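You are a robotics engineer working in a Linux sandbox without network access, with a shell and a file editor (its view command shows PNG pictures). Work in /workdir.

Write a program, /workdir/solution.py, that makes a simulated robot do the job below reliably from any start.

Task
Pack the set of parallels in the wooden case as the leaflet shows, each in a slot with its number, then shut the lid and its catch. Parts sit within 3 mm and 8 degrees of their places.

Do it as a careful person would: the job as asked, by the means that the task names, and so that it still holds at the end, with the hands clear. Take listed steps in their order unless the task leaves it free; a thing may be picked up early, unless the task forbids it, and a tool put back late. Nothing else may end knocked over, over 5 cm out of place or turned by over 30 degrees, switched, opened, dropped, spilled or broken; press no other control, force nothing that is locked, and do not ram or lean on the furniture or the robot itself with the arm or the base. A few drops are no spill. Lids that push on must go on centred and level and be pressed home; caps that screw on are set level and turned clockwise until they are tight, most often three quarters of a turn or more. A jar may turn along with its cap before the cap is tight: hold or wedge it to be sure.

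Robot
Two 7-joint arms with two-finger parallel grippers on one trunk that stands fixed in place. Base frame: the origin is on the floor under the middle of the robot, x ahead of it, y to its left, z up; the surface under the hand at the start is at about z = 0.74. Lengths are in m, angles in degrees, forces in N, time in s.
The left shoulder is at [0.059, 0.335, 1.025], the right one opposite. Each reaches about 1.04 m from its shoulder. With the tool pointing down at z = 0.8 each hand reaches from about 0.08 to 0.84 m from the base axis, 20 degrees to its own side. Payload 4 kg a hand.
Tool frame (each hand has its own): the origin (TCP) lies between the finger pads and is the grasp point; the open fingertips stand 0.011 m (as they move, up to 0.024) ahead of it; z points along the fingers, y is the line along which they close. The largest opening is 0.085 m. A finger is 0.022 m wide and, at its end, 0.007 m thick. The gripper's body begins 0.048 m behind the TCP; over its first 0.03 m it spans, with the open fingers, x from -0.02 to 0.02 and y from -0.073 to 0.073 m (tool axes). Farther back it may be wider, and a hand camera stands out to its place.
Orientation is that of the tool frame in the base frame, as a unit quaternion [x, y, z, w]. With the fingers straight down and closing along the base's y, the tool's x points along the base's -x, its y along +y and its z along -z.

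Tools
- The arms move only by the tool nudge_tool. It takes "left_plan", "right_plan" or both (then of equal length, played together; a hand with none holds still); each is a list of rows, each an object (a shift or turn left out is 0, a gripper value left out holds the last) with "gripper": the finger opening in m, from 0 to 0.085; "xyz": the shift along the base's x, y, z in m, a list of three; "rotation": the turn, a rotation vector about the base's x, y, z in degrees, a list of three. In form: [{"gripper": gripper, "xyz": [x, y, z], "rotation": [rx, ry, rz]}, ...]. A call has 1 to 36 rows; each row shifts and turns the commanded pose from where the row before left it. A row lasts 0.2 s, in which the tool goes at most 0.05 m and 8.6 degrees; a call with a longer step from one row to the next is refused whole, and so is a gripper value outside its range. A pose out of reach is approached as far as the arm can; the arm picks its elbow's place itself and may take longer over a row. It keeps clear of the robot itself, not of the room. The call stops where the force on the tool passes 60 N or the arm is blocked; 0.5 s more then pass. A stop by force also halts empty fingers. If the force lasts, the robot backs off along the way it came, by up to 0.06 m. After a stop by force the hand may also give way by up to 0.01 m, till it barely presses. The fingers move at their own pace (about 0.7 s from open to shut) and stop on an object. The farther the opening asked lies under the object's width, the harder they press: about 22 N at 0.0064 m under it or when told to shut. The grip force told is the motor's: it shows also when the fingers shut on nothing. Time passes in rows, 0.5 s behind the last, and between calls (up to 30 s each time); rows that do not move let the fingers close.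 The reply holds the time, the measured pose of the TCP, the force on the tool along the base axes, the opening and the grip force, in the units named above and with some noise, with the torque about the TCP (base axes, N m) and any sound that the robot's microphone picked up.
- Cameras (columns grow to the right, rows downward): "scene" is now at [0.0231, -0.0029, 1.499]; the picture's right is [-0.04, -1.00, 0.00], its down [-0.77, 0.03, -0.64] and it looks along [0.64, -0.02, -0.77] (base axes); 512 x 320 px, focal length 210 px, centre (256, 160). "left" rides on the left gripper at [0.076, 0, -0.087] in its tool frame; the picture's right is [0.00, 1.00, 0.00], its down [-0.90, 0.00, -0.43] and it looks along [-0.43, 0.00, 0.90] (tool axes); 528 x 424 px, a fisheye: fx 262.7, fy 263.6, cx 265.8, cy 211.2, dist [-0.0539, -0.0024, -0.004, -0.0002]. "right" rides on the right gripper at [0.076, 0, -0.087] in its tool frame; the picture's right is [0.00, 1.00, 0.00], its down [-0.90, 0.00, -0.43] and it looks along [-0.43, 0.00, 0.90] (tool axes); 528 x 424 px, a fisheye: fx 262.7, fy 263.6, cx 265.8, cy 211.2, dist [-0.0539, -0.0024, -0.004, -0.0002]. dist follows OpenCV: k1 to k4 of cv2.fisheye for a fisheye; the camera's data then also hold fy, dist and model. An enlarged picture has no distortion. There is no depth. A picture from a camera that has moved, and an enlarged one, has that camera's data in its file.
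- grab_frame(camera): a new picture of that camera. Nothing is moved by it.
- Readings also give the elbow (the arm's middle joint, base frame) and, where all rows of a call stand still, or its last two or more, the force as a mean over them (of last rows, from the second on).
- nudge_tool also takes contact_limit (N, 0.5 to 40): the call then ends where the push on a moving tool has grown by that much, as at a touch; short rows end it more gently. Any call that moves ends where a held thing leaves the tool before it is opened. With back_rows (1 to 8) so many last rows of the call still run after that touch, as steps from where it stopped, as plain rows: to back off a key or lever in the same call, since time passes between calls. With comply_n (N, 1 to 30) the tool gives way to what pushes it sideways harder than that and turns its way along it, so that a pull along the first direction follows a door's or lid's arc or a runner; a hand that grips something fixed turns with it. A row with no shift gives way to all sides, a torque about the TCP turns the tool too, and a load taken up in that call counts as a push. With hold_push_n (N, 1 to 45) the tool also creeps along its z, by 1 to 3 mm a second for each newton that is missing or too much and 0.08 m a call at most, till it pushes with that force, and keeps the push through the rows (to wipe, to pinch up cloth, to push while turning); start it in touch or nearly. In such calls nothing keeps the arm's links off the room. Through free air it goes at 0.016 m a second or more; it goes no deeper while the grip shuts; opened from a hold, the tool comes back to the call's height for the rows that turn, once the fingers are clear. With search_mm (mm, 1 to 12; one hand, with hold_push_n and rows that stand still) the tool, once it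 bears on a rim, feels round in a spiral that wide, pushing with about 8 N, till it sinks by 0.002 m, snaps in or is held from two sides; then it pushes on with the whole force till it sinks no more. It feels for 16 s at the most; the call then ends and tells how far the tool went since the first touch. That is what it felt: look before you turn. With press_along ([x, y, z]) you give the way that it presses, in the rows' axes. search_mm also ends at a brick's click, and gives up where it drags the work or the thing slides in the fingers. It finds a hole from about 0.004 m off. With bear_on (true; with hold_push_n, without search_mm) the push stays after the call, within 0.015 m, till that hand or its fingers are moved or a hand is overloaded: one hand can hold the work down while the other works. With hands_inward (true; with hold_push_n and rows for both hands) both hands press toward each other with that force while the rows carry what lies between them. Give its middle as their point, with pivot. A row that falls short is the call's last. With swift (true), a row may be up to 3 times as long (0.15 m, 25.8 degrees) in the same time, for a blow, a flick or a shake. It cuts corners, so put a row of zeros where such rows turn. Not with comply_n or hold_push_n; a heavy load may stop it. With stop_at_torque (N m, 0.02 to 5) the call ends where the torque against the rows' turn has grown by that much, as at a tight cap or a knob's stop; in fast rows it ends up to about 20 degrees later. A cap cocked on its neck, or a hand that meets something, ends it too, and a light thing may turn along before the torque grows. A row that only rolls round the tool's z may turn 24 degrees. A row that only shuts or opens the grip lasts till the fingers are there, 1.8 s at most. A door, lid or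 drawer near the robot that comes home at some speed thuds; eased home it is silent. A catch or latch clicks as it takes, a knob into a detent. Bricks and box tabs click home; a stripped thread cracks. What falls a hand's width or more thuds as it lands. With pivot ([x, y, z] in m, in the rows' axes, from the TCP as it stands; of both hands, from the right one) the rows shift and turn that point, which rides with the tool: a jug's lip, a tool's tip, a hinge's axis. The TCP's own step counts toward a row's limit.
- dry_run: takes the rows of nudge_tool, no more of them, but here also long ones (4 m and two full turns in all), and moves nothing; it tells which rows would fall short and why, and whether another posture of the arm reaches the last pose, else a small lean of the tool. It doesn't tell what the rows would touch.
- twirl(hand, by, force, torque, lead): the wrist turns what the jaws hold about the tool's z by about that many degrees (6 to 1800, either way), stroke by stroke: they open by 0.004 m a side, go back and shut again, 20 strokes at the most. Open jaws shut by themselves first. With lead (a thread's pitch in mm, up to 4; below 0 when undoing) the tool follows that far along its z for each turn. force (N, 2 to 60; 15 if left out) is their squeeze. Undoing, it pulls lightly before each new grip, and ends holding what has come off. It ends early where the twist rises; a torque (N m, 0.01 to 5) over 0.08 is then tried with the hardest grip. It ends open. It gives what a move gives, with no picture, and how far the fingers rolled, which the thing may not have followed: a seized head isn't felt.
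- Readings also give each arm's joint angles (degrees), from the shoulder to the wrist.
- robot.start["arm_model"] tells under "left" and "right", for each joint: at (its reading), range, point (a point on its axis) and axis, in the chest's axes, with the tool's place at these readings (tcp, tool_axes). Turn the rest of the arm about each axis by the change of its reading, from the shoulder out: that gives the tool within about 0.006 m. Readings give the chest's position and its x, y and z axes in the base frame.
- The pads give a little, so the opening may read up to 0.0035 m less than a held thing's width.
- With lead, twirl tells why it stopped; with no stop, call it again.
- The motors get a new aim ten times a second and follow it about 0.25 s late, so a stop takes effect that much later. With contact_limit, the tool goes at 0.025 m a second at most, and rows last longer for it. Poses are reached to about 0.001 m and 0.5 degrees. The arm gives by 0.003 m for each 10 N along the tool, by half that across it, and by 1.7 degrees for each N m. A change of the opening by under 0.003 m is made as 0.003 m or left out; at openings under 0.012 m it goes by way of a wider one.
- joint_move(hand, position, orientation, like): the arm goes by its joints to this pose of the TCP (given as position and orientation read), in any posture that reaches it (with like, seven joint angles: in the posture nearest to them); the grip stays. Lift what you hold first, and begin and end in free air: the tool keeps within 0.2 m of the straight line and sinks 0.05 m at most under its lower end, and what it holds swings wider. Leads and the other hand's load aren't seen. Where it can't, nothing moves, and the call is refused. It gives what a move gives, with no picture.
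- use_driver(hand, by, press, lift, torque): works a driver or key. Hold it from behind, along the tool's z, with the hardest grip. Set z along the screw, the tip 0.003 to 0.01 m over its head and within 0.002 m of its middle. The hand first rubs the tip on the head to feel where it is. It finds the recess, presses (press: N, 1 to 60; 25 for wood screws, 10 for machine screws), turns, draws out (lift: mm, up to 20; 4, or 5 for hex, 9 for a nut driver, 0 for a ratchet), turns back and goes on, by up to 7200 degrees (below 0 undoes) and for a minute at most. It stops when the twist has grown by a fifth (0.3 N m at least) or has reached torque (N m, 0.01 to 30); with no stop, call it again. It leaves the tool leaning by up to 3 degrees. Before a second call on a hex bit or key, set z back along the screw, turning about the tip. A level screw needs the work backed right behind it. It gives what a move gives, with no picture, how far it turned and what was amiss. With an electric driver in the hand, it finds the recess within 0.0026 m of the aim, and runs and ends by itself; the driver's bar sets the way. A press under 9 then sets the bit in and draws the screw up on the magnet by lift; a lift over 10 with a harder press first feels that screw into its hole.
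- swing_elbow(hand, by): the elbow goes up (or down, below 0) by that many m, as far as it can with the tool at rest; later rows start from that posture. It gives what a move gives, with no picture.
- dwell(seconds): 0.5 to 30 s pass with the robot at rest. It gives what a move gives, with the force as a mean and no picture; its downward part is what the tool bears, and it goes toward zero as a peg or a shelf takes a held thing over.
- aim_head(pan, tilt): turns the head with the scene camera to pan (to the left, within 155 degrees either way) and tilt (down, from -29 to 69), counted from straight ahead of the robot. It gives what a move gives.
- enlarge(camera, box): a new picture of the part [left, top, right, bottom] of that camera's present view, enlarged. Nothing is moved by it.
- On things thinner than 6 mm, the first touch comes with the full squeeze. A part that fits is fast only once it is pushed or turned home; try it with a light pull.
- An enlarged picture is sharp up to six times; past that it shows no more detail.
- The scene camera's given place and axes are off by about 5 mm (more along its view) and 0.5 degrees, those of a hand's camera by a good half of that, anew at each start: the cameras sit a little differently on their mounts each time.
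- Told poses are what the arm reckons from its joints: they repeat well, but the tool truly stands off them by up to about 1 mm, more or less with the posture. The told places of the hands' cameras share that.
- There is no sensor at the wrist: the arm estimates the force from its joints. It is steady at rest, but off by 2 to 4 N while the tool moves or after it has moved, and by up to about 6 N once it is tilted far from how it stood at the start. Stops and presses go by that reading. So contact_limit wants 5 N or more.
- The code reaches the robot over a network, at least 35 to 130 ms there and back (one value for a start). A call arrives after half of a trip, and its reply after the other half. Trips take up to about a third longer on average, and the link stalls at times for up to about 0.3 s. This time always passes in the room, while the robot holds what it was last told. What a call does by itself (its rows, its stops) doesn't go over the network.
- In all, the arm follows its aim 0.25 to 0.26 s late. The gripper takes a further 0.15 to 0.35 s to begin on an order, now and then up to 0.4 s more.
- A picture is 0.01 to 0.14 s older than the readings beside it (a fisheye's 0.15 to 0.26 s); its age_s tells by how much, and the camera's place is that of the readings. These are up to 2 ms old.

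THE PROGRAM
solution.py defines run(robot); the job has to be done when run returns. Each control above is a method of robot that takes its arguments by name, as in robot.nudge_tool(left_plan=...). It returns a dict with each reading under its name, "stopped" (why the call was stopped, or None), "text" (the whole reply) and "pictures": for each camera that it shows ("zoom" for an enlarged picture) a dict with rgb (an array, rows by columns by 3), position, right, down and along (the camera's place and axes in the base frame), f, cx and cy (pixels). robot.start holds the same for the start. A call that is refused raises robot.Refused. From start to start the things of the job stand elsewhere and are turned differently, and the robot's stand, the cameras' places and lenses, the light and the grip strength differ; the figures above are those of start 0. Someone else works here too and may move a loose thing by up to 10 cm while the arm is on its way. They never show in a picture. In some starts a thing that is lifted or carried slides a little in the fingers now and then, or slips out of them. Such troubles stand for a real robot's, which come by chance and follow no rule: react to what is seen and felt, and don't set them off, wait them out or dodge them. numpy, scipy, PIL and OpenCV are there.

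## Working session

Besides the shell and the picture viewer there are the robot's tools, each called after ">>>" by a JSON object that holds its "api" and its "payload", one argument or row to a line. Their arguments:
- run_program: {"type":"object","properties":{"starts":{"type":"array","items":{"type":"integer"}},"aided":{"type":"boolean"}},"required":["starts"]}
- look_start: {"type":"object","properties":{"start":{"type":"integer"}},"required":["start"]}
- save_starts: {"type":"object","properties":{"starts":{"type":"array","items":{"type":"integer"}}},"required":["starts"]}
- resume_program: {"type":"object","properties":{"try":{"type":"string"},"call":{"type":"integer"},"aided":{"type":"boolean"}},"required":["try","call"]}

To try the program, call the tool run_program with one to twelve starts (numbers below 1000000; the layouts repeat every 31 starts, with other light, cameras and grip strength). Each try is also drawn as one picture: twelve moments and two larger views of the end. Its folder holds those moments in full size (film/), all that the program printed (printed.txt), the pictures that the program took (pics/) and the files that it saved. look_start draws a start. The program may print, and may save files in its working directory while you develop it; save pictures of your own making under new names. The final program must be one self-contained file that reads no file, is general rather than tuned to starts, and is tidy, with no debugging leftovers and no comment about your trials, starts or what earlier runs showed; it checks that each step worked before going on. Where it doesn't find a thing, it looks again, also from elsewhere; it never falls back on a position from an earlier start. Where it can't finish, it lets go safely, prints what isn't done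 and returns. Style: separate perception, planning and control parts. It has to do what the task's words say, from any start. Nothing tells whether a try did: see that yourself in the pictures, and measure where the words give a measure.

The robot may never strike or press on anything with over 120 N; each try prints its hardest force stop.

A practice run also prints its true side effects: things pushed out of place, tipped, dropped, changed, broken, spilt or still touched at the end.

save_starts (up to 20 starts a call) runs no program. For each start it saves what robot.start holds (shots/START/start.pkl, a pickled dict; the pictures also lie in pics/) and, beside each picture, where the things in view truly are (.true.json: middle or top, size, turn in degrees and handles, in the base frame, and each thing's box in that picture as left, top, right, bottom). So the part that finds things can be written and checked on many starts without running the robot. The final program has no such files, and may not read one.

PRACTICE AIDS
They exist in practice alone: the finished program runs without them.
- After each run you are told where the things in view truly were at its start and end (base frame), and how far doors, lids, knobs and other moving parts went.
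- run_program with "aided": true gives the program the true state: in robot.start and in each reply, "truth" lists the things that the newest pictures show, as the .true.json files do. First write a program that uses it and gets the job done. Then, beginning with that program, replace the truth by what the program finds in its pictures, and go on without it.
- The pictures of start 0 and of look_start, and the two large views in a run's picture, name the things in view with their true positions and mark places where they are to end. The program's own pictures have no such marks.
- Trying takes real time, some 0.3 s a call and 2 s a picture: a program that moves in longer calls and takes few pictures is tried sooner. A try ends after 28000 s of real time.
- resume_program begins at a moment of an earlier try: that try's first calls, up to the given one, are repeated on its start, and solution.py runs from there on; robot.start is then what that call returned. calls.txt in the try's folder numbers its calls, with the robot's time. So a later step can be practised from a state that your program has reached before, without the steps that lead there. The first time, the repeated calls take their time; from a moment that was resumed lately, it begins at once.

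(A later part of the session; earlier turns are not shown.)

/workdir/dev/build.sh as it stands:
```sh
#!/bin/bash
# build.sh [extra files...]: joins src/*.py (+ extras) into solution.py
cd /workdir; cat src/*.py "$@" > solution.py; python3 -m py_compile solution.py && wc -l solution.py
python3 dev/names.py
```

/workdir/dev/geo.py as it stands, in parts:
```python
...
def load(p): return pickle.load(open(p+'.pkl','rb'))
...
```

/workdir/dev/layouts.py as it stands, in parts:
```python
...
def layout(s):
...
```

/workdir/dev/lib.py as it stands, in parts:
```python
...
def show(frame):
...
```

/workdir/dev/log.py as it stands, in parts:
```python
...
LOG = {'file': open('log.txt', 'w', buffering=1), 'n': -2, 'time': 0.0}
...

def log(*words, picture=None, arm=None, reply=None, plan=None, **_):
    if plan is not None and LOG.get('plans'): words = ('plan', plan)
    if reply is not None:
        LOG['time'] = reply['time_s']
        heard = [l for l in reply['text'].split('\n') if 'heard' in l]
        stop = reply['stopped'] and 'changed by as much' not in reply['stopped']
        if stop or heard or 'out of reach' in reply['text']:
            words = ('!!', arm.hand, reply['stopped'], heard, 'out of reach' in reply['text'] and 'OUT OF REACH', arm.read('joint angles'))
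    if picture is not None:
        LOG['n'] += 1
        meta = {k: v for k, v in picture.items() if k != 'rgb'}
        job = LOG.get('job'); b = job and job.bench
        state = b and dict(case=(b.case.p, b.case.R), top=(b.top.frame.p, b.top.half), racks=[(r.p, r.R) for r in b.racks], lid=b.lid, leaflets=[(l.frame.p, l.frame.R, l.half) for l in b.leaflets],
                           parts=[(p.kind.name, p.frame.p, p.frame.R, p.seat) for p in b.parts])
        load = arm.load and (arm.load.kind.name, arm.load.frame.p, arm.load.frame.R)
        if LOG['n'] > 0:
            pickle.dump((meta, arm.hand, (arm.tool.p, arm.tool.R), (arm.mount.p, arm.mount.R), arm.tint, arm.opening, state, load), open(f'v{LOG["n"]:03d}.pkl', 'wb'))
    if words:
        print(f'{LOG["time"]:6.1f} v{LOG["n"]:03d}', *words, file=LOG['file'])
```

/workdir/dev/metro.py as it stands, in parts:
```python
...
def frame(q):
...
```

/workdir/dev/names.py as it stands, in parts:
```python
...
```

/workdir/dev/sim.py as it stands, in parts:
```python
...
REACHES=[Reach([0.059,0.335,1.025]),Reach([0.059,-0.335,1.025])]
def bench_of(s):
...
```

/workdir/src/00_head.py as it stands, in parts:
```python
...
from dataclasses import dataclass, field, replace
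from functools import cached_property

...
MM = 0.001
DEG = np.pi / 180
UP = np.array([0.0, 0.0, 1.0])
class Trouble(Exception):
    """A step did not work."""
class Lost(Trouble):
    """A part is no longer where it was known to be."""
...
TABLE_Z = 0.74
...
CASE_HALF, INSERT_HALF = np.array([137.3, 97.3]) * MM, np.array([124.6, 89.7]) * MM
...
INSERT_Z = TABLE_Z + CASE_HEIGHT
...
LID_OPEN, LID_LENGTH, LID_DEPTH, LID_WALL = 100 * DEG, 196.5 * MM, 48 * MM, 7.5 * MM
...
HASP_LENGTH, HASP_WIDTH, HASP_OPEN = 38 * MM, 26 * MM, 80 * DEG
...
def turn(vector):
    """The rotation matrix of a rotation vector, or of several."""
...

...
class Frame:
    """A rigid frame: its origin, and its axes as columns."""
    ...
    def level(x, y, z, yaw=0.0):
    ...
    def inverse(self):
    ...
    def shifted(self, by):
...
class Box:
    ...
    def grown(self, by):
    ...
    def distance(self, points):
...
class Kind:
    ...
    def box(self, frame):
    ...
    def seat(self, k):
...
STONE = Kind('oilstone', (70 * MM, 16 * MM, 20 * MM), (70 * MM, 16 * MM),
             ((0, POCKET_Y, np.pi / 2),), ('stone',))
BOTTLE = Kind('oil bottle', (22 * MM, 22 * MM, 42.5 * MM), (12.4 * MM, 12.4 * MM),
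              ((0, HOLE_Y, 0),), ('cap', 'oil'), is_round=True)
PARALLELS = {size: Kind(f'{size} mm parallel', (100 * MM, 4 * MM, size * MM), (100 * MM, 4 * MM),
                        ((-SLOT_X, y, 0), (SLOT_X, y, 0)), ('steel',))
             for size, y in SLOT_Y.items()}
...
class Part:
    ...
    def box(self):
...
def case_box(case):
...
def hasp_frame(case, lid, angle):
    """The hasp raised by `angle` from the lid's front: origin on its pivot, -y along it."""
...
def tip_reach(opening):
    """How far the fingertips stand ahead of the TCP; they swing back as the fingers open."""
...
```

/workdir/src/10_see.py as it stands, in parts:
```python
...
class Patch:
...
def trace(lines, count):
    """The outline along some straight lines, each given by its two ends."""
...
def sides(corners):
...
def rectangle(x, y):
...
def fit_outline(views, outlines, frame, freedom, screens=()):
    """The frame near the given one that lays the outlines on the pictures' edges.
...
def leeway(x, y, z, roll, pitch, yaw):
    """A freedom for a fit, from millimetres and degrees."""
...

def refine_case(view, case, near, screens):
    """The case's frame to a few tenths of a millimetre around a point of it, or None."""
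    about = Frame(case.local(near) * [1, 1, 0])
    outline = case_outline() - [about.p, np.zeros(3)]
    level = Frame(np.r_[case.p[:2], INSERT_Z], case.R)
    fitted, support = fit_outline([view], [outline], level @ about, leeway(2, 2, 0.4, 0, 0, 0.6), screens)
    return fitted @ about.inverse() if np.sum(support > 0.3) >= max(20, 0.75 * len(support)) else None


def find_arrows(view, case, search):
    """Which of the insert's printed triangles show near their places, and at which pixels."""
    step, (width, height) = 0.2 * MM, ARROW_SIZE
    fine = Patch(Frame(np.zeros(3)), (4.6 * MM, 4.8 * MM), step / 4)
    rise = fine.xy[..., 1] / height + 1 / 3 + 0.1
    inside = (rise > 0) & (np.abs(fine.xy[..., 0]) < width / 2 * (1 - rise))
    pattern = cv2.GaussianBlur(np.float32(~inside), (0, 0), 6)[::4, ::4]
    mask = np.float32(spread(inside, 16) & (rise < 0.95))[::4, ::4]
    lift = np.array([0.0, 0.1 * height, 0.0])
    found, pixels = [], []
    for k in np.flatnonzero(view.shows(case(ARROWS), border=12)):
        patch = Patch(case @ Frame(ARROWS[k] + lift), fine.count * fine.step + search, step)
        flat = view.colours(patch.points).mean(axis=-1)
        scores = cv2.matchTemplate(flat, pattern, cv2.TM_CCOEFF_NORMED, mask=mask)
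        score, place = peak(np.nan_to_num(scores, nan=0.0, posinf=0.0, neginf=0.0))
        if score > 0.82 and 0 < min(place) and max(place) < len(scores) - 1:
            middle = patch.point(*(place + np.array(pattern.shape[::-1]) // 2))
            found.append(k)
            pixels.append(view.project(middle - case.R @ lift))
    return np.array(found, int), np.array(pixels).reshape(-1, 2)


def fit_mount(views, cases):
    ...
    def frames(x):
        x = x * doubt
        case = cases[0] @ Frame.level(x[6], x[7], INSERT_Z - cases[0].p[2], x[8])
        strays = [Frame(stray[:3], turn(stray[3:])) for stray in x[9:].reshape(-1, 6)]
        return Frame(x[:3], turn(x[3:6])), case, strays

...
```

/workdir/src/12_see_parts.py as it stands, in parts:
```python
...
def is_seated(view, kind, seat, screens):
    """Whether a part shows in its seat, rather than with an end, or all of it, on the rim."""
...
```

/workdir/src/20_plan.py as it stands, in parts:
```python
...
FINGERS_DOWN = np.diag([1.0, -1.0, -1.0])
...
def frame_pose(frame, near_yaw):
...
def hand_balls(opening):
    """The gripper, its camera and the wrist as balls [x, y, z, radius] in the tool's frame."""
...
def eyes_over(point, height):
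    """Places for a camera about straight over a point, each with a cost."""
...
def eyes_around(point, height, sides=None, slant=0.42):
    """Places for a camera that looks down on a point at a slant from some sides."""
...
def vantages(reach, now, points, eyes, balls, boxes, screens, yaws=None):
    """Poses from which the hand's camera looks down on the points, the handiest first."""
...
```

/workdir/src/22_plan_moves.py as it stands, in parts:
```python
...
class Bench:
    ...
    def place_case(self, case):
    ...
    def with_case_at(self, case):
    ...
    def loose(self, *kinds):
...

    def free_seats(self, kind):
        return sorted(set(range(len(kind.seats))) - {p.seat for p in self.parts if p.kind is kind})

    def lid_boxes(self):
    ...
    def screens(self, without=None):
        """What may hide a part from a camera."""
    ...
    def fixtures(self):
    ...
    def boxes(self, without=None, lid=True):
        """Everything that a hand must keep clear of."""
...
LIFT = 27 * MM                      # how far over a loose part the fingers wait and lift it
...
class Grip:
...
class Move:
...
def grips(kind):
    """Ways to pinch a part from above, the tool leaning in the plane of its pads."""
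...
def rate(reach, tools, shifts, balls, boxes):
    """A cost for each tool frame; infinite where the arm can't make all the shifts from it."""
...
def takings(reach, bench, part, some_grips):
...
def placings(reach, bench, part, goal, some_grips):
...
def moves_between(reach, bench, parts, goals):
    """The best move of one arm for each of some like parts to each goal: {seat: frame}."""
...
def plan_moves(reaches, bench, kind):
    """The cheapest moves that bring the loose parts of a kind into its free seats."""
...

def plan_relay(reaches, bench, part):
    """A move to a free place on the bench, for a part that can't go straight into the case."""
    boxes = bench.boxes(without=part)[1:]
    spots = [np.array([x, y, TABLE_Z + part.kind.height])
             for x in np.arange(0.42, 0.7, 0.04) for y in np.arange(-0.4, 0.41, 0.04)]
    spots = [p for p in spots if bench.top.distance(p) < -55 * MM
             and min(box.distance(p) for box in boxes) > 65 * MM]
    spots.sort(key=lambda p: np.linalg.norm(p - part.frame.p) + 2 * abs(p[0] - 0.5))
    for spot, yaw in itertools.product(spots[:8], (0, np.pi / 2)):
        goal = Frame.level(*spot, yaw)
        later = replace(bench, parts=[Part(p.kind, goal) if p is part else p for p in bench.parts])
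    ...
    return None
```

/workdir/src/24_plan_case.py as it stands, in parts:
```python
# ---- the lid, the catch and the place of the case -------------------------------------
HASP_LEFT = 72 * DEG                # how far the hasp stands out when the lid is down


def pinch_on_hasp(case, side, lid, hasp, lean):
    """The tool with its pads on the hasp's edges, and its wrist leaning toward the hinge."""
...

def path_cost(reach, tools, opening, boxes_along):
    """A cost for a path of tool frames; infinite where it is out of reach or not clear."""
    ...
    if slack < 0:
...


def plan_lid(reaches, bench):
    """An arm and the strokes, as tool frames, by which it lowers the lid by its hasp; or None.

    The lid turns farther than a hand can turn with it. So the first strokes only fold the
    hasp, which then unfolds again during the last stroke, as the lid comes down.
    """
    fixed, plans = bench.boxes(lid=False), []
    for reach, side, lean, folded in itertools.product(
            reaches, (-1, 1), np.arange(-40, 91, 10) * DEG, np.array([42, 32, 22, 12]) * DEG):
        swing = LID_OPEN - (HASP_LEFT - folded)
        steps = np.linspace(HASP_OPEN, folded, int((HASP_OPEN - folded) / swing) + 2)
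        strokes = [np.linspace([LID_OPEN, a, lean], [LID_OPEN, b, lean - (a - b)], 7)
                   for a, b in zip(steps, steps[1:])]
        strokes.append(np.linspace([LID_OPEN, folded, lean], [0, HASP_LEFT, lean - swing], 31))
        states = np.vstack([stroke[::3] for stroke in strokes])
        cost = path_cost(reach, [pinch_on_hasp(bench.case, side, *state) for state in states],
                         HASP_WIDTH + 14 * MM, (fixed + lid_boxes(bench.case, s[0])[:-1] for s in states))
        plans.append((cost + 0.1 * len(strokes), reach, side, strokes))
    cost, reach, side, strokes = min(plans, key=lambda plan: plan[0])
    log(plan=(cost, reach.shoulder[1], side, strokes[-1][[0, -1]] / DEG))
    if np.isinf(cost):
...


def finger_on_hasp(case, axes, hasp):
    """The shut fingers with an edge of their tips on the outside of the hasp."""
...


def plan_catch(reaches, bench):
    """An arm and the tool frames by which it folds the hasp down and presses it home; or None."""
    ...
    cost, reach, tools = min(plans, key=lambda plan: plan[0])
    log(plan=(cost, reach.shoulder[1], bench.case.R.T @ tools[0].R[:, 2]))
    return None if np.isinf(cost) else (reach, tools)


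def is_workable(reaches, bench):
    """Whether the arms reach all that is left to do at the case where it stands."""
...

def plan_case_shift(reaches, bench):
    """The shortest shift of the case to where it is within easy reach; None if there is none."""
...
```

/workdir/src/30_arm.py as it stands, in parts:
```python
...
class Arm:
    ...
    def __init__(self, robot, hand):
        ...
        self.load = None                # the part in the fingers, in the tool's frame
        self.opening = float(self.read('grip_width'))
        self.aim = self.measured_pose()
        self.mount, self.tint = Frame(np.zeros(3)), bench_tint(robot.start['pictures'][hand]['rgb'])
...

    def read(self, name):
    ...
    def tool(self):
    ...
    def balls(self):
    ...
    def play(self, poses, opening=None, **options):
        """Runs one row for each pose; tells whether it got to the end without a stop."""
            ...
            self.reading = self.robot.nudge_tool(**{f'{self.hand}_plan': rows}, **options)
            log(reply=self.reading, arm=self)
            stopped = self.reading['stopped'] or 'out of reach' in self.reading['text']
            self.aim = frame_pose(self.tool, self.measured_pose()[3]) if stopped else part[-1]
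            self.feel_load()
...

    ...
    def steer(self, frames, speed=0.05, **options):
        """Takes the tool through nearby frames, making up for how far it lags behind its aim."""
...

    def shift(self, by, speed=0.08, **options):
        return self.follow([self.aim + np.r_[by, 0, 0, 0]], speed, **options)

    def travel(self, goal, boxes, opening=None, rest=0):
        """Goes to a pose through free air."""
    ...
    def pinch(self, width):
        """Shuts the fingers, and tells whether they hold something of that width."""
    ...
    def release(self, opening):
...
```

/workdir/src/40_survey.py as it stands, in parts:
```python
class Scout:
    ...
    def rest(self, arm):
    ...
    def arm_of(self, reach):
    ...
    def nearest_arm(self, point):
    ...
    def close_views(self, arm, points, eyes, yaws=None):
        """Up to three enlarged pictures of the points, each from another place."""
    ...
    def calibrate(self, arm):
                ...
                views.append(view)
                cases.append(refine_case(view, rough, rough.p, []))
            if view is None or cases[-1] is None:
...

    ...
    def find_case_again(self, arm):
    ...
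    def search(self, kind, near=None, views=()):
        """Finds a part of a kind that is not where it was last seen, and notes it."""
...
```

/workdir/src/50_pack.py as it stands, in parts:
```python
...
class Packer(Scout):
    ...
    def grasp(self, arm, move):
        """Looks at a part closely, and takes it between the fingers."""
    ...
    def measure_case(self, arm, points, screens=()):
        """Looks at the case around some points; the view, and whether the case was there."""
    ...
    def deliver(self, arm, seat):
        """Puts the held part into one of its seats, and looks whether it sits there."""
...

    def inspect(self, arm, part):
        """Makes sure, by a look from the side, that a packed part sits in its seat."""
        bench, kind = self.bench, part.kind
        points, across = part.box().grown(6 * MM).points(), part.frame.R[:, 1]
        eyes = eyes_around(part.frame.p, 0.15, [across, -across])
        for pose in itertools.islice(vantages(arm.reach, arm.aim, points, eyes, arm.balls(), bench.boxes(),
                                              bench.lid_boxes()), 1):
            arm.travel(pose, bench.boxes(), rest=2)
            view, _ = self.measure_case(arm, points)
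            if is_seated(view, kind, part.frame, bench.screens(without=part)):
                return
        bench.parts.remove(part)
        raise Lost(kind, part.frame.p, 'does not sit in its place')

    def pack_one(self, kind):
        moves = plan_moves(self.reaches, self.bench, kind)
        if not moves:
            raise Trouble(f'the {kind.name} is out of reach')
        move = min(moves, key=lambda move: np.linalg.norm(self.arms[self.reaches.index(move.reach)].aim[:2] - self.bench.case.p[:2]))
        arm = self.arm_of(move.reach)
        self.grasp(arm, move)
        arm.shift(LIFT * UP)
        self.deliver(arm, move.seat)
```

View /workdir/pics/a.png

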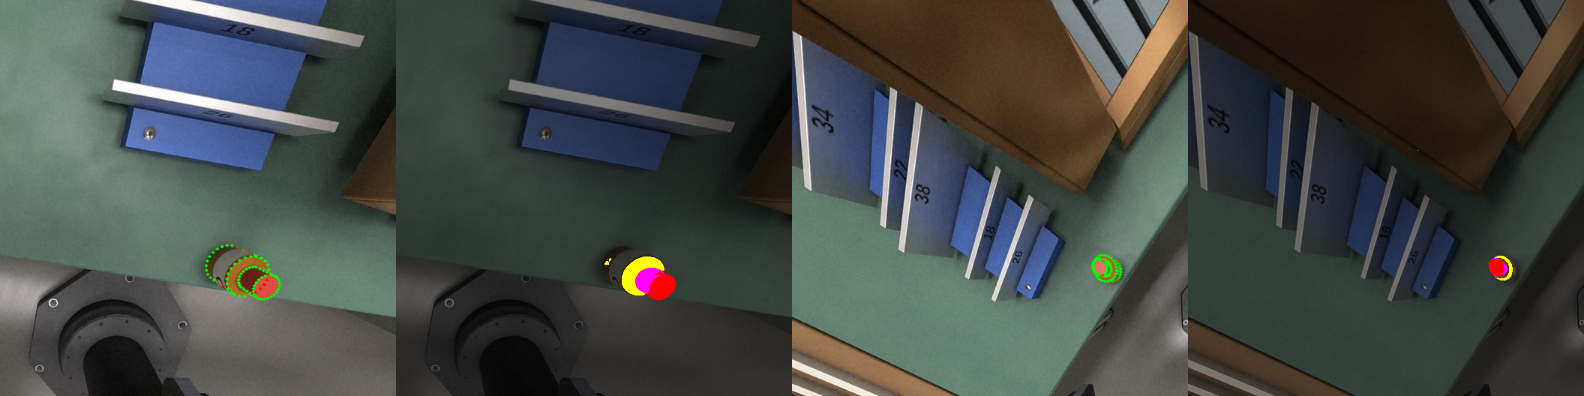

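```bash
cd /workdir; grep -h -i "click\|thud" runs/008_start21/printed.txt | cut -c1-200; python3 - <<'E'
import re
p='src/10_see.py'; s=open(p).read()
s=s.replace('''def refine_case(view, case, near, screens):''','''def refine_case(view, case, near, screens, calibrated=True):''')
s=s.replace('''    fitted, support = fit_outline([view], [outline], level @ about, leeway(2, 2, 0.4, 0, 0, 0.6), screens)
''','''    freedom = leeway(2, 2, 0.4, 0, 0, 0.6) if calibrated else leeway(2, 2, 3, 0.3, 0.3, 0.6)
    fitted, support = fit_outline([view], [outline], level @ about, freedom, screens)
''')
s=s.replace('''        case = cases[0] @ Frame.level(x[6], x[7], INSERT_Z - cases[0].p[2], x[8])
''','''        case = Frame.level(*cases[0].p[:2] + x[6:8], INSERT_Z, cases[0].yaw + x[8])
''')
s=s.replace('''def find_arrows(''','''def refine_shut_case(view, case):
    """The case's frame by the top of its shut lid, or None if the lid is not seen to be shut."""
    outline = trace(sides(rectangle(*CASE_HALF) + LID_DEPTH * UP), 30)
    fitted, support = fit_outline([view], [outline], case, leeway(3, 3, 0.5, 0, 0, 1))
    log('  shut', show(case.inverse() @ fitted), len(support), np.mean(support > 0.3))
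    return fitted if np.sum(support > 0.3) >= max(30, 0.7 * len(support)) else None


def find_arrows(''')
open(p,'w').write(s)
p='src/40_survey.py'; s=open(p).read()
s=s.replace("refine_case(view, rough, rough.p, [])","refine_case(view, rough, rough.p, [], calibrated=False)")
open(p,'w').write(s)

p='src/24_plan_case.py'; s=open(p).read()
a=s.index('HASP_LEFT ='); b=s.index('def path_cost')
s=s[:a]+'''def pinch_on_hasp(case, side, lid, lean):
    """The tool with its pads on the hasp's edges, and its wrist leaning toward the hinge."""
    axes = case.R @ turn([-lean, 0.0, 0.0]) @ turn(side * np.pi / 2 * UP) @ FINGERS_DOWN
    point = hasp_frame(case, lid, HASP_OPEN)([0.0, -28 * MM, 0.0])
    return Frame(point - (tip_reach(HASP_WIDTH) - 9 * MM) * axes[:, 2], axes)


'''+s[b:]
a=s.index('def plan_lid'); b=s.index('def finger_on_hasp')
s=s[:a]+'''def plan_lid(reaches, bench):
    """An arm and the tool frames by which it lowers the lid by its hasp; or None.

    The lid turns farther than a hand can turn with it, so the hasp pivots between the pads.
    """
    fixed, plans, angles = bench.boxes(lid=False), [], np.linspace(LID_OPEN, -0.5 * DEG, 26)
    for reach, side, first, last in itertools.product(
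            reaches, (-1, 1), np.arange(-50, 71, 10) * DEG, np.arange(-50, 21, 10) * DEG):
        if last <= first:
            tools = [pinch_on_hasp(bench.case, side, *state)
                     for state in zip(angles, np.linspace(first, last, len(angles)))]
            cost = path_cost(reach, tools[::5], HASP_GAP,
                             (fixed + lid_boxes(bench.case, angle)[:-1] for angle in angles[::5]))
            plans.append((cost + 0.2 * (first ** 2 + last ** 2) + 0.1 * (last - first), reach, tools))
    cost, reach, tools = min(plans, key=lambda plan: plan[0])
    log(plan=('lid', round(cost, 2), reach.shoulder[1], [round(np.arctan2(-t.R[:, 2] @ bench.case.R[:, 1], -t.R[2, 2]) / DEG) for t in tools[::25]]))
    return None if np.isinf(cost) else (reach, tools)


'''+s[b:]
s=s.replace("# ---- the lid, the catch and the place of the case -------------------------------------\n","# ---- the lid, the catch and the place of the case -------------------------------------\nHASP_GAP = HASP_WIDTH + 16 * MM     # how far the fingers open around the hasp\n\n\n")
s=s.replace("log(plan=(cost, reach.shoulder[1], bench.case.R.T @ tools[0].R[:, 2]))","log(plan=('catch', round(cost, 2), reach.shoulder[1], (bench.case.R.T @ tools[0].R[:, 2]).round(2)))")
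s=s.rstrip('\n')+'''


def plan_drag(reaches, bench, shift):
    """The move that shifts the case with the seated oilstone for a handle, or None."""
    stone, all_grips, moves = bench.packed(STONE)[0], list(grips(STONE)), []
    later = bench.with_case_at(bench.case.shifted(shift))
    for reach in reaches:
        for grip, (cost, start) in zip(all_grips, takings(reach, bench, stone, all_grips)):
            goal = start.shifted(shift)
            cost += rate(reach, [goal @ grip.tool], np.outer([0, LIFT], UP), hand_balls(grip.opening),
                         later.boxes(without=later.packed(STONE)[0]))[0]
            moves.append(Move(reach, stone, grip, start, goal, stone.seat, cost + grip.cost))
    return min((move for move in moves if np.isfinite(move.cost)), key=lambda move: move.cost, default=None)


'''
open(p,'w').write(s)
p='src/22_plan_moves.py'; s=open(p).read()
s=s.replace('''    def free_seats(self, kind):
        return sorted(set(range(len(kind.seats))) - {p.seat for p in self.parts if p.kind is kind})
''','''    def packed(self, kind):
        return [part for part in self.parts if part.seat is not None and part.kind is kind]

    def free_seats(self, kind):
        return sorted(set(range(len(kind.seats))) - {part.seat for part in self.packed(kind)})
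''')
open(p,'w').write(s)
E
cat > /tmp/t14.py <<'E'
exec(open('/workdir/dev/sim.py').read())
P=[]
def log(*a,plan=None,**k):
    if plan is not None: P.append(plan)
for s in range(int(sys.argv[1]),31,2):
    b=bench_of(s); t=time.time(); shift=plan_case_shift(REACHES,b); t=time.time()-t
    pl=[round(min(c for c,_ in placings(r,b,Part(k,Frame(np.zeros(3))),b.case@k.seat(0),list(grips(k)))),1) for k in (STONE,BOTTLE) for r in REACHES]
    b.parts.append(Part(STONE,b.case@STONE.seat(0),0))
    m=plan_drag(REACHES,b,shift) if shift is not None and shift.any() else None
    print(s,layout(s)[:3],None if shift is None else shift[:2].round(3).tolist(),round(t),m and round(m.cost,1),[float(x) for x in pl],*[str(p).replace('np.float64','') for p in P[-2:]])
E
export OMP_NUM_THREADS=1; (python3 /tmp/t14.py 0 > /tmp/o0 & python3 /tmp/t14.py 1 > /tmp/o1; wait); cat /tmp/o0 /tmp/o1 | sort -n | sed 's/array//; s/ \+/ /g'
```

```text
60 62.8 None [ 1.8 -2.1 -0.3] ['heard: thud']
hasp-8 101.9 None [4.8 4.9 0.4] ['heard: click']
0 (0.636, 0.026, -177.0) [-0.0, 0.0] 1 None [0.2, 0.2, 0.0, 0.0] ('lid', (0.23), (0.335), [-40, -40]) ('catch', (0.52), (0.335), ([-0. , 0.14, -0.99]))
1 (0.679, -0.017, 82.0) [-0.075, 0.0] 7 1.1 [0.3, 0.3, 0.0, 0.0] ('lid', (0.56), (-0.335), [10, 10]) ('catch', (1.79), (-0.335), ([ 0.64, 0.11, -0.76]))
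2 (0.676, 0.027, 79.0) [-0.05, 0.025] 6 1.1 [0.3, 0.2, 0.0, 0.0] ('lid', (1.11), (0.335), [10, 10]) ('catch', (2.54), (-0.335), ([ 0.64, 0.11, -0.76]))
3 (0.68, 0.015, 36.0) [-0.075, 0.0] 4 1.0 [0.3, 0.2, 0.0, 0.0] ('lid', (0.84), (0.335), [10, 10]) ('catch', (0.59), (-0.335), ([ 0.17, 0.14, -0.98]))
4 (0.733, -0.041, 87.0) [-0.125, -0.05] 14 1.4 [0.6, 0.3, 0.1, 0.0] ('lid', (0.34), (-0.335), [10, 10]) ('catch', (2.54), (-0.335), ([ 0.64, 0.11, -0.76]))
5 (0.692, 0.086, 178.0) [-0.0, 0.0] 1 None [0.2, 0.2, 0.0, 0.0] ('lid', (0.41), (0.335), [-50, -50]) ('catch', (0.54), (0.335), ([-0. , 0.14, -0.99]))
6 (0.669, -0.057, -2.0) [-0.0, 0.0] 1 None [0.2, 0.2, 0.0, 0.0] ('lid', (0.33), (-0.335), [-50, -50]) ('catch', (0.52), (-0.335), ([ 0. , 0.14, -0.99]))
7 (0.62, 0.006, -12.0) [-0.0, 0.0] 1 None [0.2, 0.2, 0.0, 0.0] ('lid', (0.22), (-0.335), [-40, -40]) ('catch', (0.52), (-0.335), ([-0. , 0.14, -0.99]))
8 (0.722, -0.113, 150.0) [-0.075, 0.05] 8 1.1 [0.2, 0.2, 0.0, 0.0] ('lid', (0.58), (-0.335), [10, 10]) ('catch', (0.6), (0.335), ([-0.17, 0.14, -0.98]))
9 (0.62, 0.036, -172.0) [-0.0, 0.0] 1 None [0.2, 0.2, 0.0, 0.0] ('lid', (0.2), (0.335), [-30, -30]) ('catch', (0.52), (0.335), ([ 0. , 0.14, -0.99]))
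10 (0.684, -0.003, 165.0) [-0.025, 0.0] 2 1.0 [0.2, 0.2, 0.0, 0.0] ('lid', (0.91), (0.335), [-50, -50]) ('catch', (0.59), (0.335), ([-0.17, 0.14, -0.98]))
11 (0.616, 0.033, 170.0) [-0.0, 0.0] 1 None [0.2, 0.2, 0.0, 0.0] ('lid', (0.2), (0.335), [-30, -30]) ('catch', (0.52), (0.335), ([-0. , 0.14, -0.99]))
12 (0.597, -0.014, -7.0) [-0.0, 0.0] 1 None [0.2, 0.2, 0.0, 0.0] ('lid', (0.16), (-0.335), [-30, -30]) ('catch', (0.52), (-0.335), ([ 0. , 0.14, -0.99]))
13 (0.664, 0.036, 176.0) [-0.0, 0.0] 1 None [0.2, 0.2, 0.0, 0.0] ('lid', (0.36), (0.335), [-50, -50]) ('catch', (0.53), (0.335), ([ 0. , 0.14, -0.99]))
14 (0.636, -0.011, 103.0) [-0.025, 0.0] 2 1.0 [0.2, 0.3, 0.0, 0.0] ('lid', (1.2), (0.335), [10, 10]) ('catch', (1.54), (0.335), ([-0.5 , 0.12, -0.86]))
15 (0.609, 0.131, 93.0) [-0.0, -0.025] 1 1.0 [0.3, 0.3, 0.0, 0.0] ('lid', (0.33), (0.335), [10, 10]) ('catch', (2.6), (0.335), ([-0.64, 0.11, -0.76]))
16 (0.629, -0.021, -25.0) [-0.0, 0.0] 1 None [0.2, 0.2, 0.0, 0.0] ('lid', (0.23), (-0.335), [-40, -40]) ('catch', (0.52), (-0.335), ([ 0. , 0.14, -0.99]))
17 (0.704, 0.065, 28.0) [-0.075, 0.0] 6 1.1 [0.2, 0.2, 0.0, 0.0] ('lid', (0.57), (0.335), [10, 10]) ('catch', (0.6), (-0.335), ([ 0.17, 0.14, -0.98]))
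18 (0.638, -0.013, 179.0) [-0.0, 0.0] 1 None [0.2, 0.2, 0.0, 0.0] ('lid', (0.33), (0.335), [-50, -50]) ('catch', (0.52), (0.335), ([ 0. , 0.14, -0.99]))
19 (0.774, -0.021, 102.0) [-0.15, -0.025] 7 1.5 [0.5, 0.6, 0.0, 0.2] ('lid', (1.18), (-0.335), [10, 10]) ('catch', (2.09), (0.335), ([-0.64, 0.11, -0.76]))
20 (0.68, 0.027, 178.0) [-0.0, 0.0] 1 None [0.2, 0.2, 0.0, 0.0] ('lid', (0.46), (0.335), [-50, -50]) ('catch', (0.53), (0.335), ([-0. , 0.14, -0.99]))
21 (0.578, 0.048, 175.0) [-0.0, 0.0] 1 None [0.2, 0.2, 0.0, 0.0] ('lid', (0.1), (0.335), [-20, -20]) ('catch', (0.52), (0.335), ([-0. , 0.14, -0.99]))
22 (0.694, -0.005, 87.0) [-0.1, 0.0] 9 1.2 [0.3, 0.3, 0.0, 0.0] ('lid', (0.55), (-0.335), [10, 10]) ('catch', (2.16), (-0.335), ([ 0.64, 0.11, -0.76]))
23 (0.602, -0.006, 27.0) [-0.0, 0.0] 1 None [0.3, 0.2, 0.0, 0.0] ('lid', (0.27), (-0.335), [-30, -30]) ('catch', (0.54), (-0.335), ([ 0. , 0.14, -0.99]))
24 (0.692, -0.035, -22.0) [-0.0, 0.0] 1 None [0.2, 0.2, 0.0, 0.0] ('lid', (0.36), (-0.335), [-50, -50]) ('catch', (0.52), (-0.335), ([-0. , 0.14, -0.99]))
25 (0.778, -0.002, 127.0) None 4 None [0.2, 0.7, 0.0, 0.4] ('lid', (inf), (0.335), [-50, -50]) ('lid', (inf), (0.335), [-50, -50])
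26 (0.495, -0.036, 89.0) [-0.0, 0.0] 1 None [0.3, 0.3, 0.0, 0.0] ('lid', (0.04), (-0.335), [10, 0]) ('catch', (0.61), (-0.335), ([ 0.17, 0.14, -0.98]))
27 (0.653, 0.096, 160.0) [-0.0, 0.0] 1 None [0.2, 0.3, 0.0, 0.0] ('lid', (0.48), (0.335), [-20, -20]) ('catch', (0.56), (0.335), ([ 0. , 0.14, -0.99]))
28 (0.577, -0.047, -8.0) [-0.0, 0.0] 1 None [0.2, 0.3, 0.0, 0.0] ('lid', (0.12), (-0.335), [-20, -20]) ('catch', (0.52), (-0.335), ([ 0. , 0.14, -0.99]))
29 (0.667, -0.006, 126.0) [-0.025, 0.05] 3 1.0 [0.2, 0.5, 0.0, 0.0] ('lid', (0.57), (0.335), [20, 10]) ('catch', (0.79), (0.335), ([-0.34, 0.13, -0.93]))
30 (0.663, -0.046, 81.0) [-0.05, 0.0] 5 1.0 [0.3, 0.3, 0.0, 0.0] ('lid', (0.48), (-0.335), [10, 10]) ('catch', (1.82), (-0.335), ([ 0.64, 0.11, -0.76]))
```

```bash
cd /workdir; python3 - <<'E'
p='src/24_plan_case.py'; s=open(p).read()
a=s.index('def plan_case_shift'); b=s.index('def plan_drag')
s=s[:a]+'''def plan_case_shifts(reaches, bench):
    """Shifts of the case, one after the other, that bring it within easy reach; maybe none."""
    things = bench.fixtures() + [part.box() for part in bench.loose()]
    foot = case_box(bench.case).points(0.015)
    shell = np.vstack([foot, lid_boxes(bench.case, LID_OPEN)[2].points(0.015)])
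    least = min([12 * MM] + [box.distance(shell).min() for box in things])

    def is_clear(legs):
        stops = np.cumsum([0 * UP] + legs, axis=0)
        swept = np.concatenate([shell + np.linspace(a, b, 8)[:, None] for a, b in zip(stops, stops[1:])])
        return (min(box.distance(swept).min() for box in things) >= least
                and bench.top.distance(foot + stops[-1]).max() < 0)

    shifts = [np.array([-x, y, 0.0]) for x in np.arange(0, 0.25, 0.025) for y in np.arange(-2, 3) * 0.025]
    for spare, shift in itertools.product((20 * MM, 0.0), sorted(shifts, key=np.linalg.norm)):
        ways = ([shift], [shift * [0, 1, 0], shift * [1, 0, 0]])
        legs = next(filter(is_clear, ways), None) if shift.any() else []
        if legs is not None and is_workable(reaches, bench.with_case_at(bench.case.shifted(shift + [spare, 0, 0]))):
            return legs
    return []


'''+s[b:]
open(p,'w').write(s)

p='src/22_plan_moves.py'; s=open(p).read()
a=s.index('def plan_relay')
s=s[:a]+'''def free_spots(bench, part):
    """Places to stand a part on the bench, the handiest first."""
    boxes = bench.boxes(without=part)[1:]
    spots = [np.array([x, y, TABLE_Z + part.kind.height])
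             for x in np.arange(0.42, 0.8, 0.04) for y in np.arange(-0.48, 0.49, 0.04)]
    spots = [p for p in spots if bench.top.distance(p) < -55 * MM
             and min(box.distance(p) for box in boxes) > 65 * MM]
    spots.sort(key=lambda p: np.linalg.norm(p - part.frame.p) + 2 * abs(p[0] - 0.5))
    return [Frame.level(*spot, yaw) for spot in spots for yaw in (0, np.pi / 2)]


def plan_relay(reaches, bench, part):
    """A move to a free place on the bench, for a part that can't go straight into the case."""
    for goal in free_spots(bench, part)[:16]:
        later = replace(bench, parts=[Part(p.kind, goal) if p is part else p for p in bench.parts])
        moves = [move for reach in reaches for move in moves_between(reach, bench, [part], {None: goal})]
        if moves and plan_moves(reaches, later, part.kind):
            return min(moves, key=lambda move: move.cost)
    return None


'''
open(p,'w').write(s)

p='src/30_arm.py'; s=open(p).read()
s=s.replace('''        self.opening = float(self.read('grip_width'))
        self.aim =''','''        self.clicks = 0
        self.opening = float(self.read('grip_width'))
        self.aim =''')
s=s.replace('''            log(reply=self.reading, arm=self)
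''','''            log(reply=self.reading, arm=self)
            self.clicks += 'click' in self.reading['text']
''')
open(p,'w').write(s)

p='src/50_pack.py'; s=open(p).read()
a=s.index('    def inspect(')
s=s[:a]+'''    def inspect(self, arm, part):
        """Makes sure, by a look from the side, that a packed part sits in its seat."""
        bench, kind = self.bench, part.kind
        for side in (1, -1), (-1, 1):
            points = part.box().grown(6 * MM).points()
            eyes = eyes_around(part.frame.p, 0.15, np.outer(side, part.frame.R[:, 1]))
            for pose in vantages(arm.reach, arm.aim, points, eyes, arm.balls(), bench.boxes(), bench.lid_boxes()):
                arm.travel(pose, bench.boxes(), rest=2)
                view, found = self.measure_case(arm, points)
                if found and is_seated(view, kind, part.frame, bench.screens(without=part)):
                    return
                if not found:
                    self.find_case_again(arm)
                break
        bench.parts.remove(part)
        raise Lost(kind, part.frame.p, 'does not sit in its place')

    def set_down(self, arm, goals):
        """Stands the held part on the bench, at the first of some frames that the arm reaches."""
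        bench, kind = self.bench, arm.load.kind
        grip = Grip(arm.load.frame.inverse(), arm.opening, 0.0)
        for goal in goals:
            cost, goal = placings(arm.reach, bench, arm.load, goal, [grip])[0]
            if np.isfinite(cost):
                arm.travel(arm.reach.pose(goal.shifted(LIFT * UP) @ grip.tool), bench.boxes())
                arm.steer([goal.shifted(-MM * UP) @ grip.tool], rest=1, contact_limit=8)
                bench.parts.append(Part(kind, Frame.level(*arm.tool(arm.load.frame.p)[:2], goal.p[2], goal.yaw)))
                arm.release(grip.opening)
                arm.shift(LIFT * UP)
                return
        raise Trouble(f'there is no place to put the {kind.name} down')

    def empty_hands(self):
        for arm in self.arms:
            if arm.load is not None:
                self.set_down(arm, free_spots(self.bench, Part(arm.load.kind, arm.tool @ arm.load.frame)))

    def move_one(self, kind):
        """Takes a loose part of a kind to its seat, or else to a better place on the bench."""
        bench = self.bench
        moves = plan_moves(self.reaches, bench, kind) or [plan_relay(self.reaches, bench, bench.loose(kind)[0])]
        if moves[0] is None:
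            raise Trouble(f'the {kind.name} is out of reach')
        busy = min(self.arms, key=lambda arm: np.linalg.norm(arm.aim[:2] - bench.case.p[:2]))
        move = max(moves, key=lambda move: move.reach is busy.reach)
        arm = self.arm_of(move.reach)
        self.grasp(arm, move)
        arm.shift(LIFT * UP)
        if move.seat is None:
            self.set_down(arm, [move.goal])
        else:
            self.deliver(arm, move.seat)

    def pack(self, kind):
        """Fills the seats of a kind, mending what goes wrong on the way."""
        lost = None
        for _ in range(8):
            try:
                self.empty_hands()
                if lost is not None or not self.bench.loose(kind):
                    point, lost = lost, None
                    self.search(kind, point)
                self.move_one(kind)
            except Trouble as trouble:
                print(f'Trying again: {trouble}.')
                log('TROUBLE', trouble)
                lost = trouble.point if isinstance(trouble, Lost) else None
            if not self.bench.free_seats(kind):
                return
        raise Trouble(f'the {kind.name} could not be packed')


'''
open(p,'w').write(s)
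E
cat > src/60_close.py <<'E'
class Job(Packer):
    """The whole job, with the work on the case itself."""

    def draw_case_near(self):
        """Slides the case toward the robot, by the seated oilstone, if it is hard to reach."""
        bench = self.bench
        legs = plan_case_shifts(self.reaches, bench)
        move = plan_drag(self.reaches, bench, sum(legs)) if legs else None
        log('DRAG', legs, move and move.cost)
        if move is None:
            return
        arm = self.arm_of(move.reach)
        self.grasp(arm, move)
        start, arm.load = arm.tool.p, None
        for leg in legs:
            arm.shift(leg, 0.025, rest=1, contact_limit=30)
            log('  leg', arm.read('wrist_force'), arm.read('grip_width'))
        bench.parts.append(move.part)
        bench.place_case(bench.case.shifted((arm.tool.p - start) * [1, 1, 0]))
        arm.release(move.grip.opening)
        arm.shift(LIFT * UP)
        self.inspect(arm, move.part)

    def lower_lid(self):
        """Pinches the hasp by its edges, and eases the lid down by it."""
        bench, plan = self.bench, plan_lid(self.reaches, self.bench)
        if plan is None:
            raise Trouble('the lid is out of reach')
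        arm, tools = self.arm_of(plan[0]), plan[1]
        back = -35 * MM * tools[0].R[:, 2]
        arm.travel(arm.reach.pose(tools[0].shifted(back)), bench.boxes(), HASP_GAP, rest=1)
        if not (arm.steer(tools[:1], rest=1, contact_limit=10) and arm.pinch(HASP_WIDTH)):
            arm.release(HASP_GAP)
            arm.shift(back)
            raise Trouble('the hasp did not come between the fingers')
        arm.sweep(tools[1:], contact_limit=20)
        log('  lid', show(tools[-1].inverse() @ arm.tool), arm.read('wrist_force'), arm.read('grip_width'))
        arm.release(HASP_GAP)
        arm.shift(-35 * MM * arm.tool.R[:, 2])
        bench.lid = 0.0

    def shut_lid(self):
        bench = self.bench
        for _ in range(3):
            try:
                self.lower_lid()
            except Trouble as trouble:
                print(f'Trying again: {trouble}.')
                log('TROUBLE', trouble)
            if self.see_lid_shut():
                return
            self.find_case_again(self.nearest_arm(bench.case.p))
        raise Trouble('the lid could not be shut')

    def see_lid_shut(self):
        """Looks whether the lid lies on the case, and measures the case by it."""
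        bench, top = self.bench, self.bench.case.shifted(LID_DEPTH * UP)
        bench.lid = LID_OPEN
        arm = min(self.arms, key=lambda arm: np.linalg.norm(arm.aim[:2] - top.p[:2]))
        for view in self.close_views(arm, top(1.1 * rectangle(*CASE_HALF)), eyes_over(top.p, 0.28)):
            case = refine_shut_case(view, bench.case)
            if case is not None:
                bench.lid = 0.0
                bench.place_case(case)
                return True
        return False

    def shut_catch(self):
        """Folds the hasp down with the fingertips, and presses it home till it clicks."""
        for _ in range(3):
            plan = plan_catch(self.reaches, self.bench)
            if plan is None:
                raise Trouble('the catch is out of reach')
            arm, tools = self.arm_of(plan[0]), plan[1]
            arm.travel(arm.reach.pose(tools[0].shifted(20 * MM * UP)), self.bench.boxes(), 0.0, rest=1)
            clicks = arm.clicks
            arm.sweep(tools, contact_limit=15)
            log('  catch', show(tools[-1].inverse() @ arm.tool), arm.read('wrist_force'), arm.clicks - clicks)
            arm.shift(-20 * MM * self.bench.case.R[:, 1])
            arm.shift(80 * MM * UP)
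            if arm.clicks > clicks:
                return
            self.see_lid_shut()
        raise Trouble('the catch did not click')

    def pack_tools(self):
        """Packs the oilstone and the oil bottle, and brings the case within reach."""
        if plan_moves(self.reaches, self.bench, BOTTLE):
            self.pack(BOTTLE)
        for _ in range(3):
            self.pack(STONE)
            try:
                self.draw_case_near()
                break
            except Trouble as trouble:
                print(f'Trying again: {trouble}.')
                log('TROUBLE', trouble)
        self.pack(BOTTLE)

    def stand_clear(self):
        self.empty_hands()
        for arm in self.arms:
            self.rest(arm)


def run(robot):
    job = Job(robot)
    log(job=job)
    steps = [('finding the case and the parts', job.survey),
             ('packing the oilstone and the oil bottle', job.pack_tools),
             *[(f'packing the {kind.name}s', partial(job.pack, kind)) for kind in PARALLELS.values()],
             ('shutting the lid', job.shut_lid),
             ('shutting the catch', job.shut_catch)]
    try:
        while steps:
            steps[0][1]()
            steps.pop(0)
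    except (Trouble, robot.Refused) as trouble:
        print(f'Stopped: {trouble}. Not done: {"; ".join(name for name, _ in steps)}.')
        log('STOPPED', trouble)
    try:
        if job.bench is not None:
            job.stand_clear()
    except (Trouble, robot.Refused) as trouble:
        print(f'The hands are not at rest: {trouble}.')
E
python3 - <<'E'
p='/workdir/src/00_head.py'; s=open(p).read()
s=s.replace("from functools import cached_property","from functools import cached_property, partial"); open(p,'w').write(s)
p='/workdir/src/30_arm.py'; s=open(p).read()
s=s.replace('''    def shift(self, by''','''    def sweep(self, frames, **options):
        """Takes the tool along a curve without halting, one row to a frame."""
        lag = self.aim - frame_pose(self.tool, self.aim[3])
        return self.play(np.array([frame_pose(f, self.aim[3]) + lag for f in frames + frames[-1:]]), **options)

    def shift(self, by'''); open(p,'w').write(s)
p='/workdir/src/50_pack.py'; s=open(p).read()
s=s.replace('''        lost = None
        for _ in range(8):
            try:''','''        lost = None
        for _ in range(9):
            if not self.bench.free_seats(kind):
                return
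            try:''').replace('''            if not self.bench.free_seats(kind):
                return
        raise Trouble(f'the {kind.name} could not''','''        raise Trouble(f'the {kind.name} could not''')
open(p,'w').write(s)
p='/workdir/dev/log.py'; s=open(p).read()
s=s.replace("plan=None, **_):","plan=None, job=None, **_):\n    if job is not None: LOG['job'] = job"); open(p,'w').write(s)
E
sed -i 's/plan_case_shift(REACHES,b)/sum(plan_case_shifts(REACHES,b),np.zeros(3))/; s/for s in range(int(sys.argv\[1\]),31,2)/for s in map(int,sys.argv[1:])/' /tmp/t14.py; export OMP_NUM_THREADS=1; python3 /tmp/t14.py 25 8 19; dev/build.sh dev/log.py
```

```text
25 (0.778, -0.002, 127.0) [0.0, 0.0] 8 None [0.2, 0.7, 0.0, 0.4] ('lid', (inf), (0.335), [-50, -50]) ('lid', (inf), (0.335), [-50, -50])
8 (0.722, -0.113, 150.0) [-0.1, 0.05] 5 1.1 [0.2, 0.2, 0.0, 0.0] ('lid', (0.49), (-0.335), [10, 10]) ('catch', (0.6), (0.335), array([-0.17,  0.14, -0.98]))
19 (0.774, -0.021, 102.0) [-0.15, -0.025] 9 1.5 [0.5, 0.6, 0.0, 0.2] ('lid', (1.18), (-0.335), [10, 10]) ('catch', (2.09), (0.335), array([-0.64,  0.11, -0.76]))
1884 solution.py
ATTR? arm shape 839
```

```bash
cd /workdir; export OMP_NUM_THREADS=1; cat > /tmp/t20.py <<'E'
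exec(open('/workdir/dev/sim.py').read())
b=bench_of(25); things=b.fixtures()+[p.box() for p in b.loose()]
shell=np.vstack([case_box(b.case).points(0.015), lid_boxes(b.case, LID_OPEN)[2].points(0.015)])
for x in (0,0.05,0.1,0.125,0.15,0.2):
    row=[]
    for y in (0,0.0125,0.025,0.0375,0.05,0.075):
        sh=np.array([-x,y,0]); c=b.with_case_at(b.case.shifted(sh)); pk=replace(c,parts=[])
        d=[bx.distance(shell+sh).min() for bx in things]; k=int(np.argmin(d))
        row.append(f"{min(d)*1e3:4.0f}/{k:<2d}"+('' if x<0.1 else ('L' if plan_lid(REACHES,pk) else '-')+('C' if plan_catch(REACHES,pk) else '-')+''.join(str(len(plan_moves(REACHES,c,PARALLELS[s]))) for s in (46,18))))
    print(x,*row)
E
python3 /tmp/t20.py
```

```text
0   15/1    19/2     8/2     5/2     1/2   -10/2 
0.05    5/17   12/17   21/17   32/17   32/10   10/10
0.1    2/16-C21    6/16-C22   18/16-C22   30/16-C22   31/9 LC22    8/9 LC22
0.125   -1/15LC21    5/15LC21   18/15LC21   30/15LC21   31/8 LC22    6/8 LC22
0.15    4/14LC21    8/14LC21   19/14LC21   31/14LC21   31/7 LC21    7/7 LC22
0.2    1/13LC22    9/13LC22   19/13LC22   31/13LC22   32/6 LC22   11/6 LC22
```

```bash
cd /workdir; export OMP_NUM_THREADS=1; python3 - <<'E'
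p='src/24_plan_case.py'; s=open(p).read()
s=s.replace("ways = ([shift], [shift * [0, 1, 0], shift * [1, 0, 0]])","ways = [[shift]] + [[shift * [share, 1, 0], shift * [1 - share, 0, 0]] for share in (0.6, 0.3, 0)]")
open(p,'w').write(s)
E
python3 /tmp/t14.py 25; dev/build.sh dev/log.py
```

```text
25 (0.778, -0.002, 127.0) [-0.125, 0.05] 8 1.6 [0.2, 0.7, 0.0, 0.4] ('lid', (0.82), (0.335), [20, 10]) ('catch', (0.86), (0.335), array([-0.34,  0.13, -0.93]))
1884 solution.py
ATTR? arm shape 839
```

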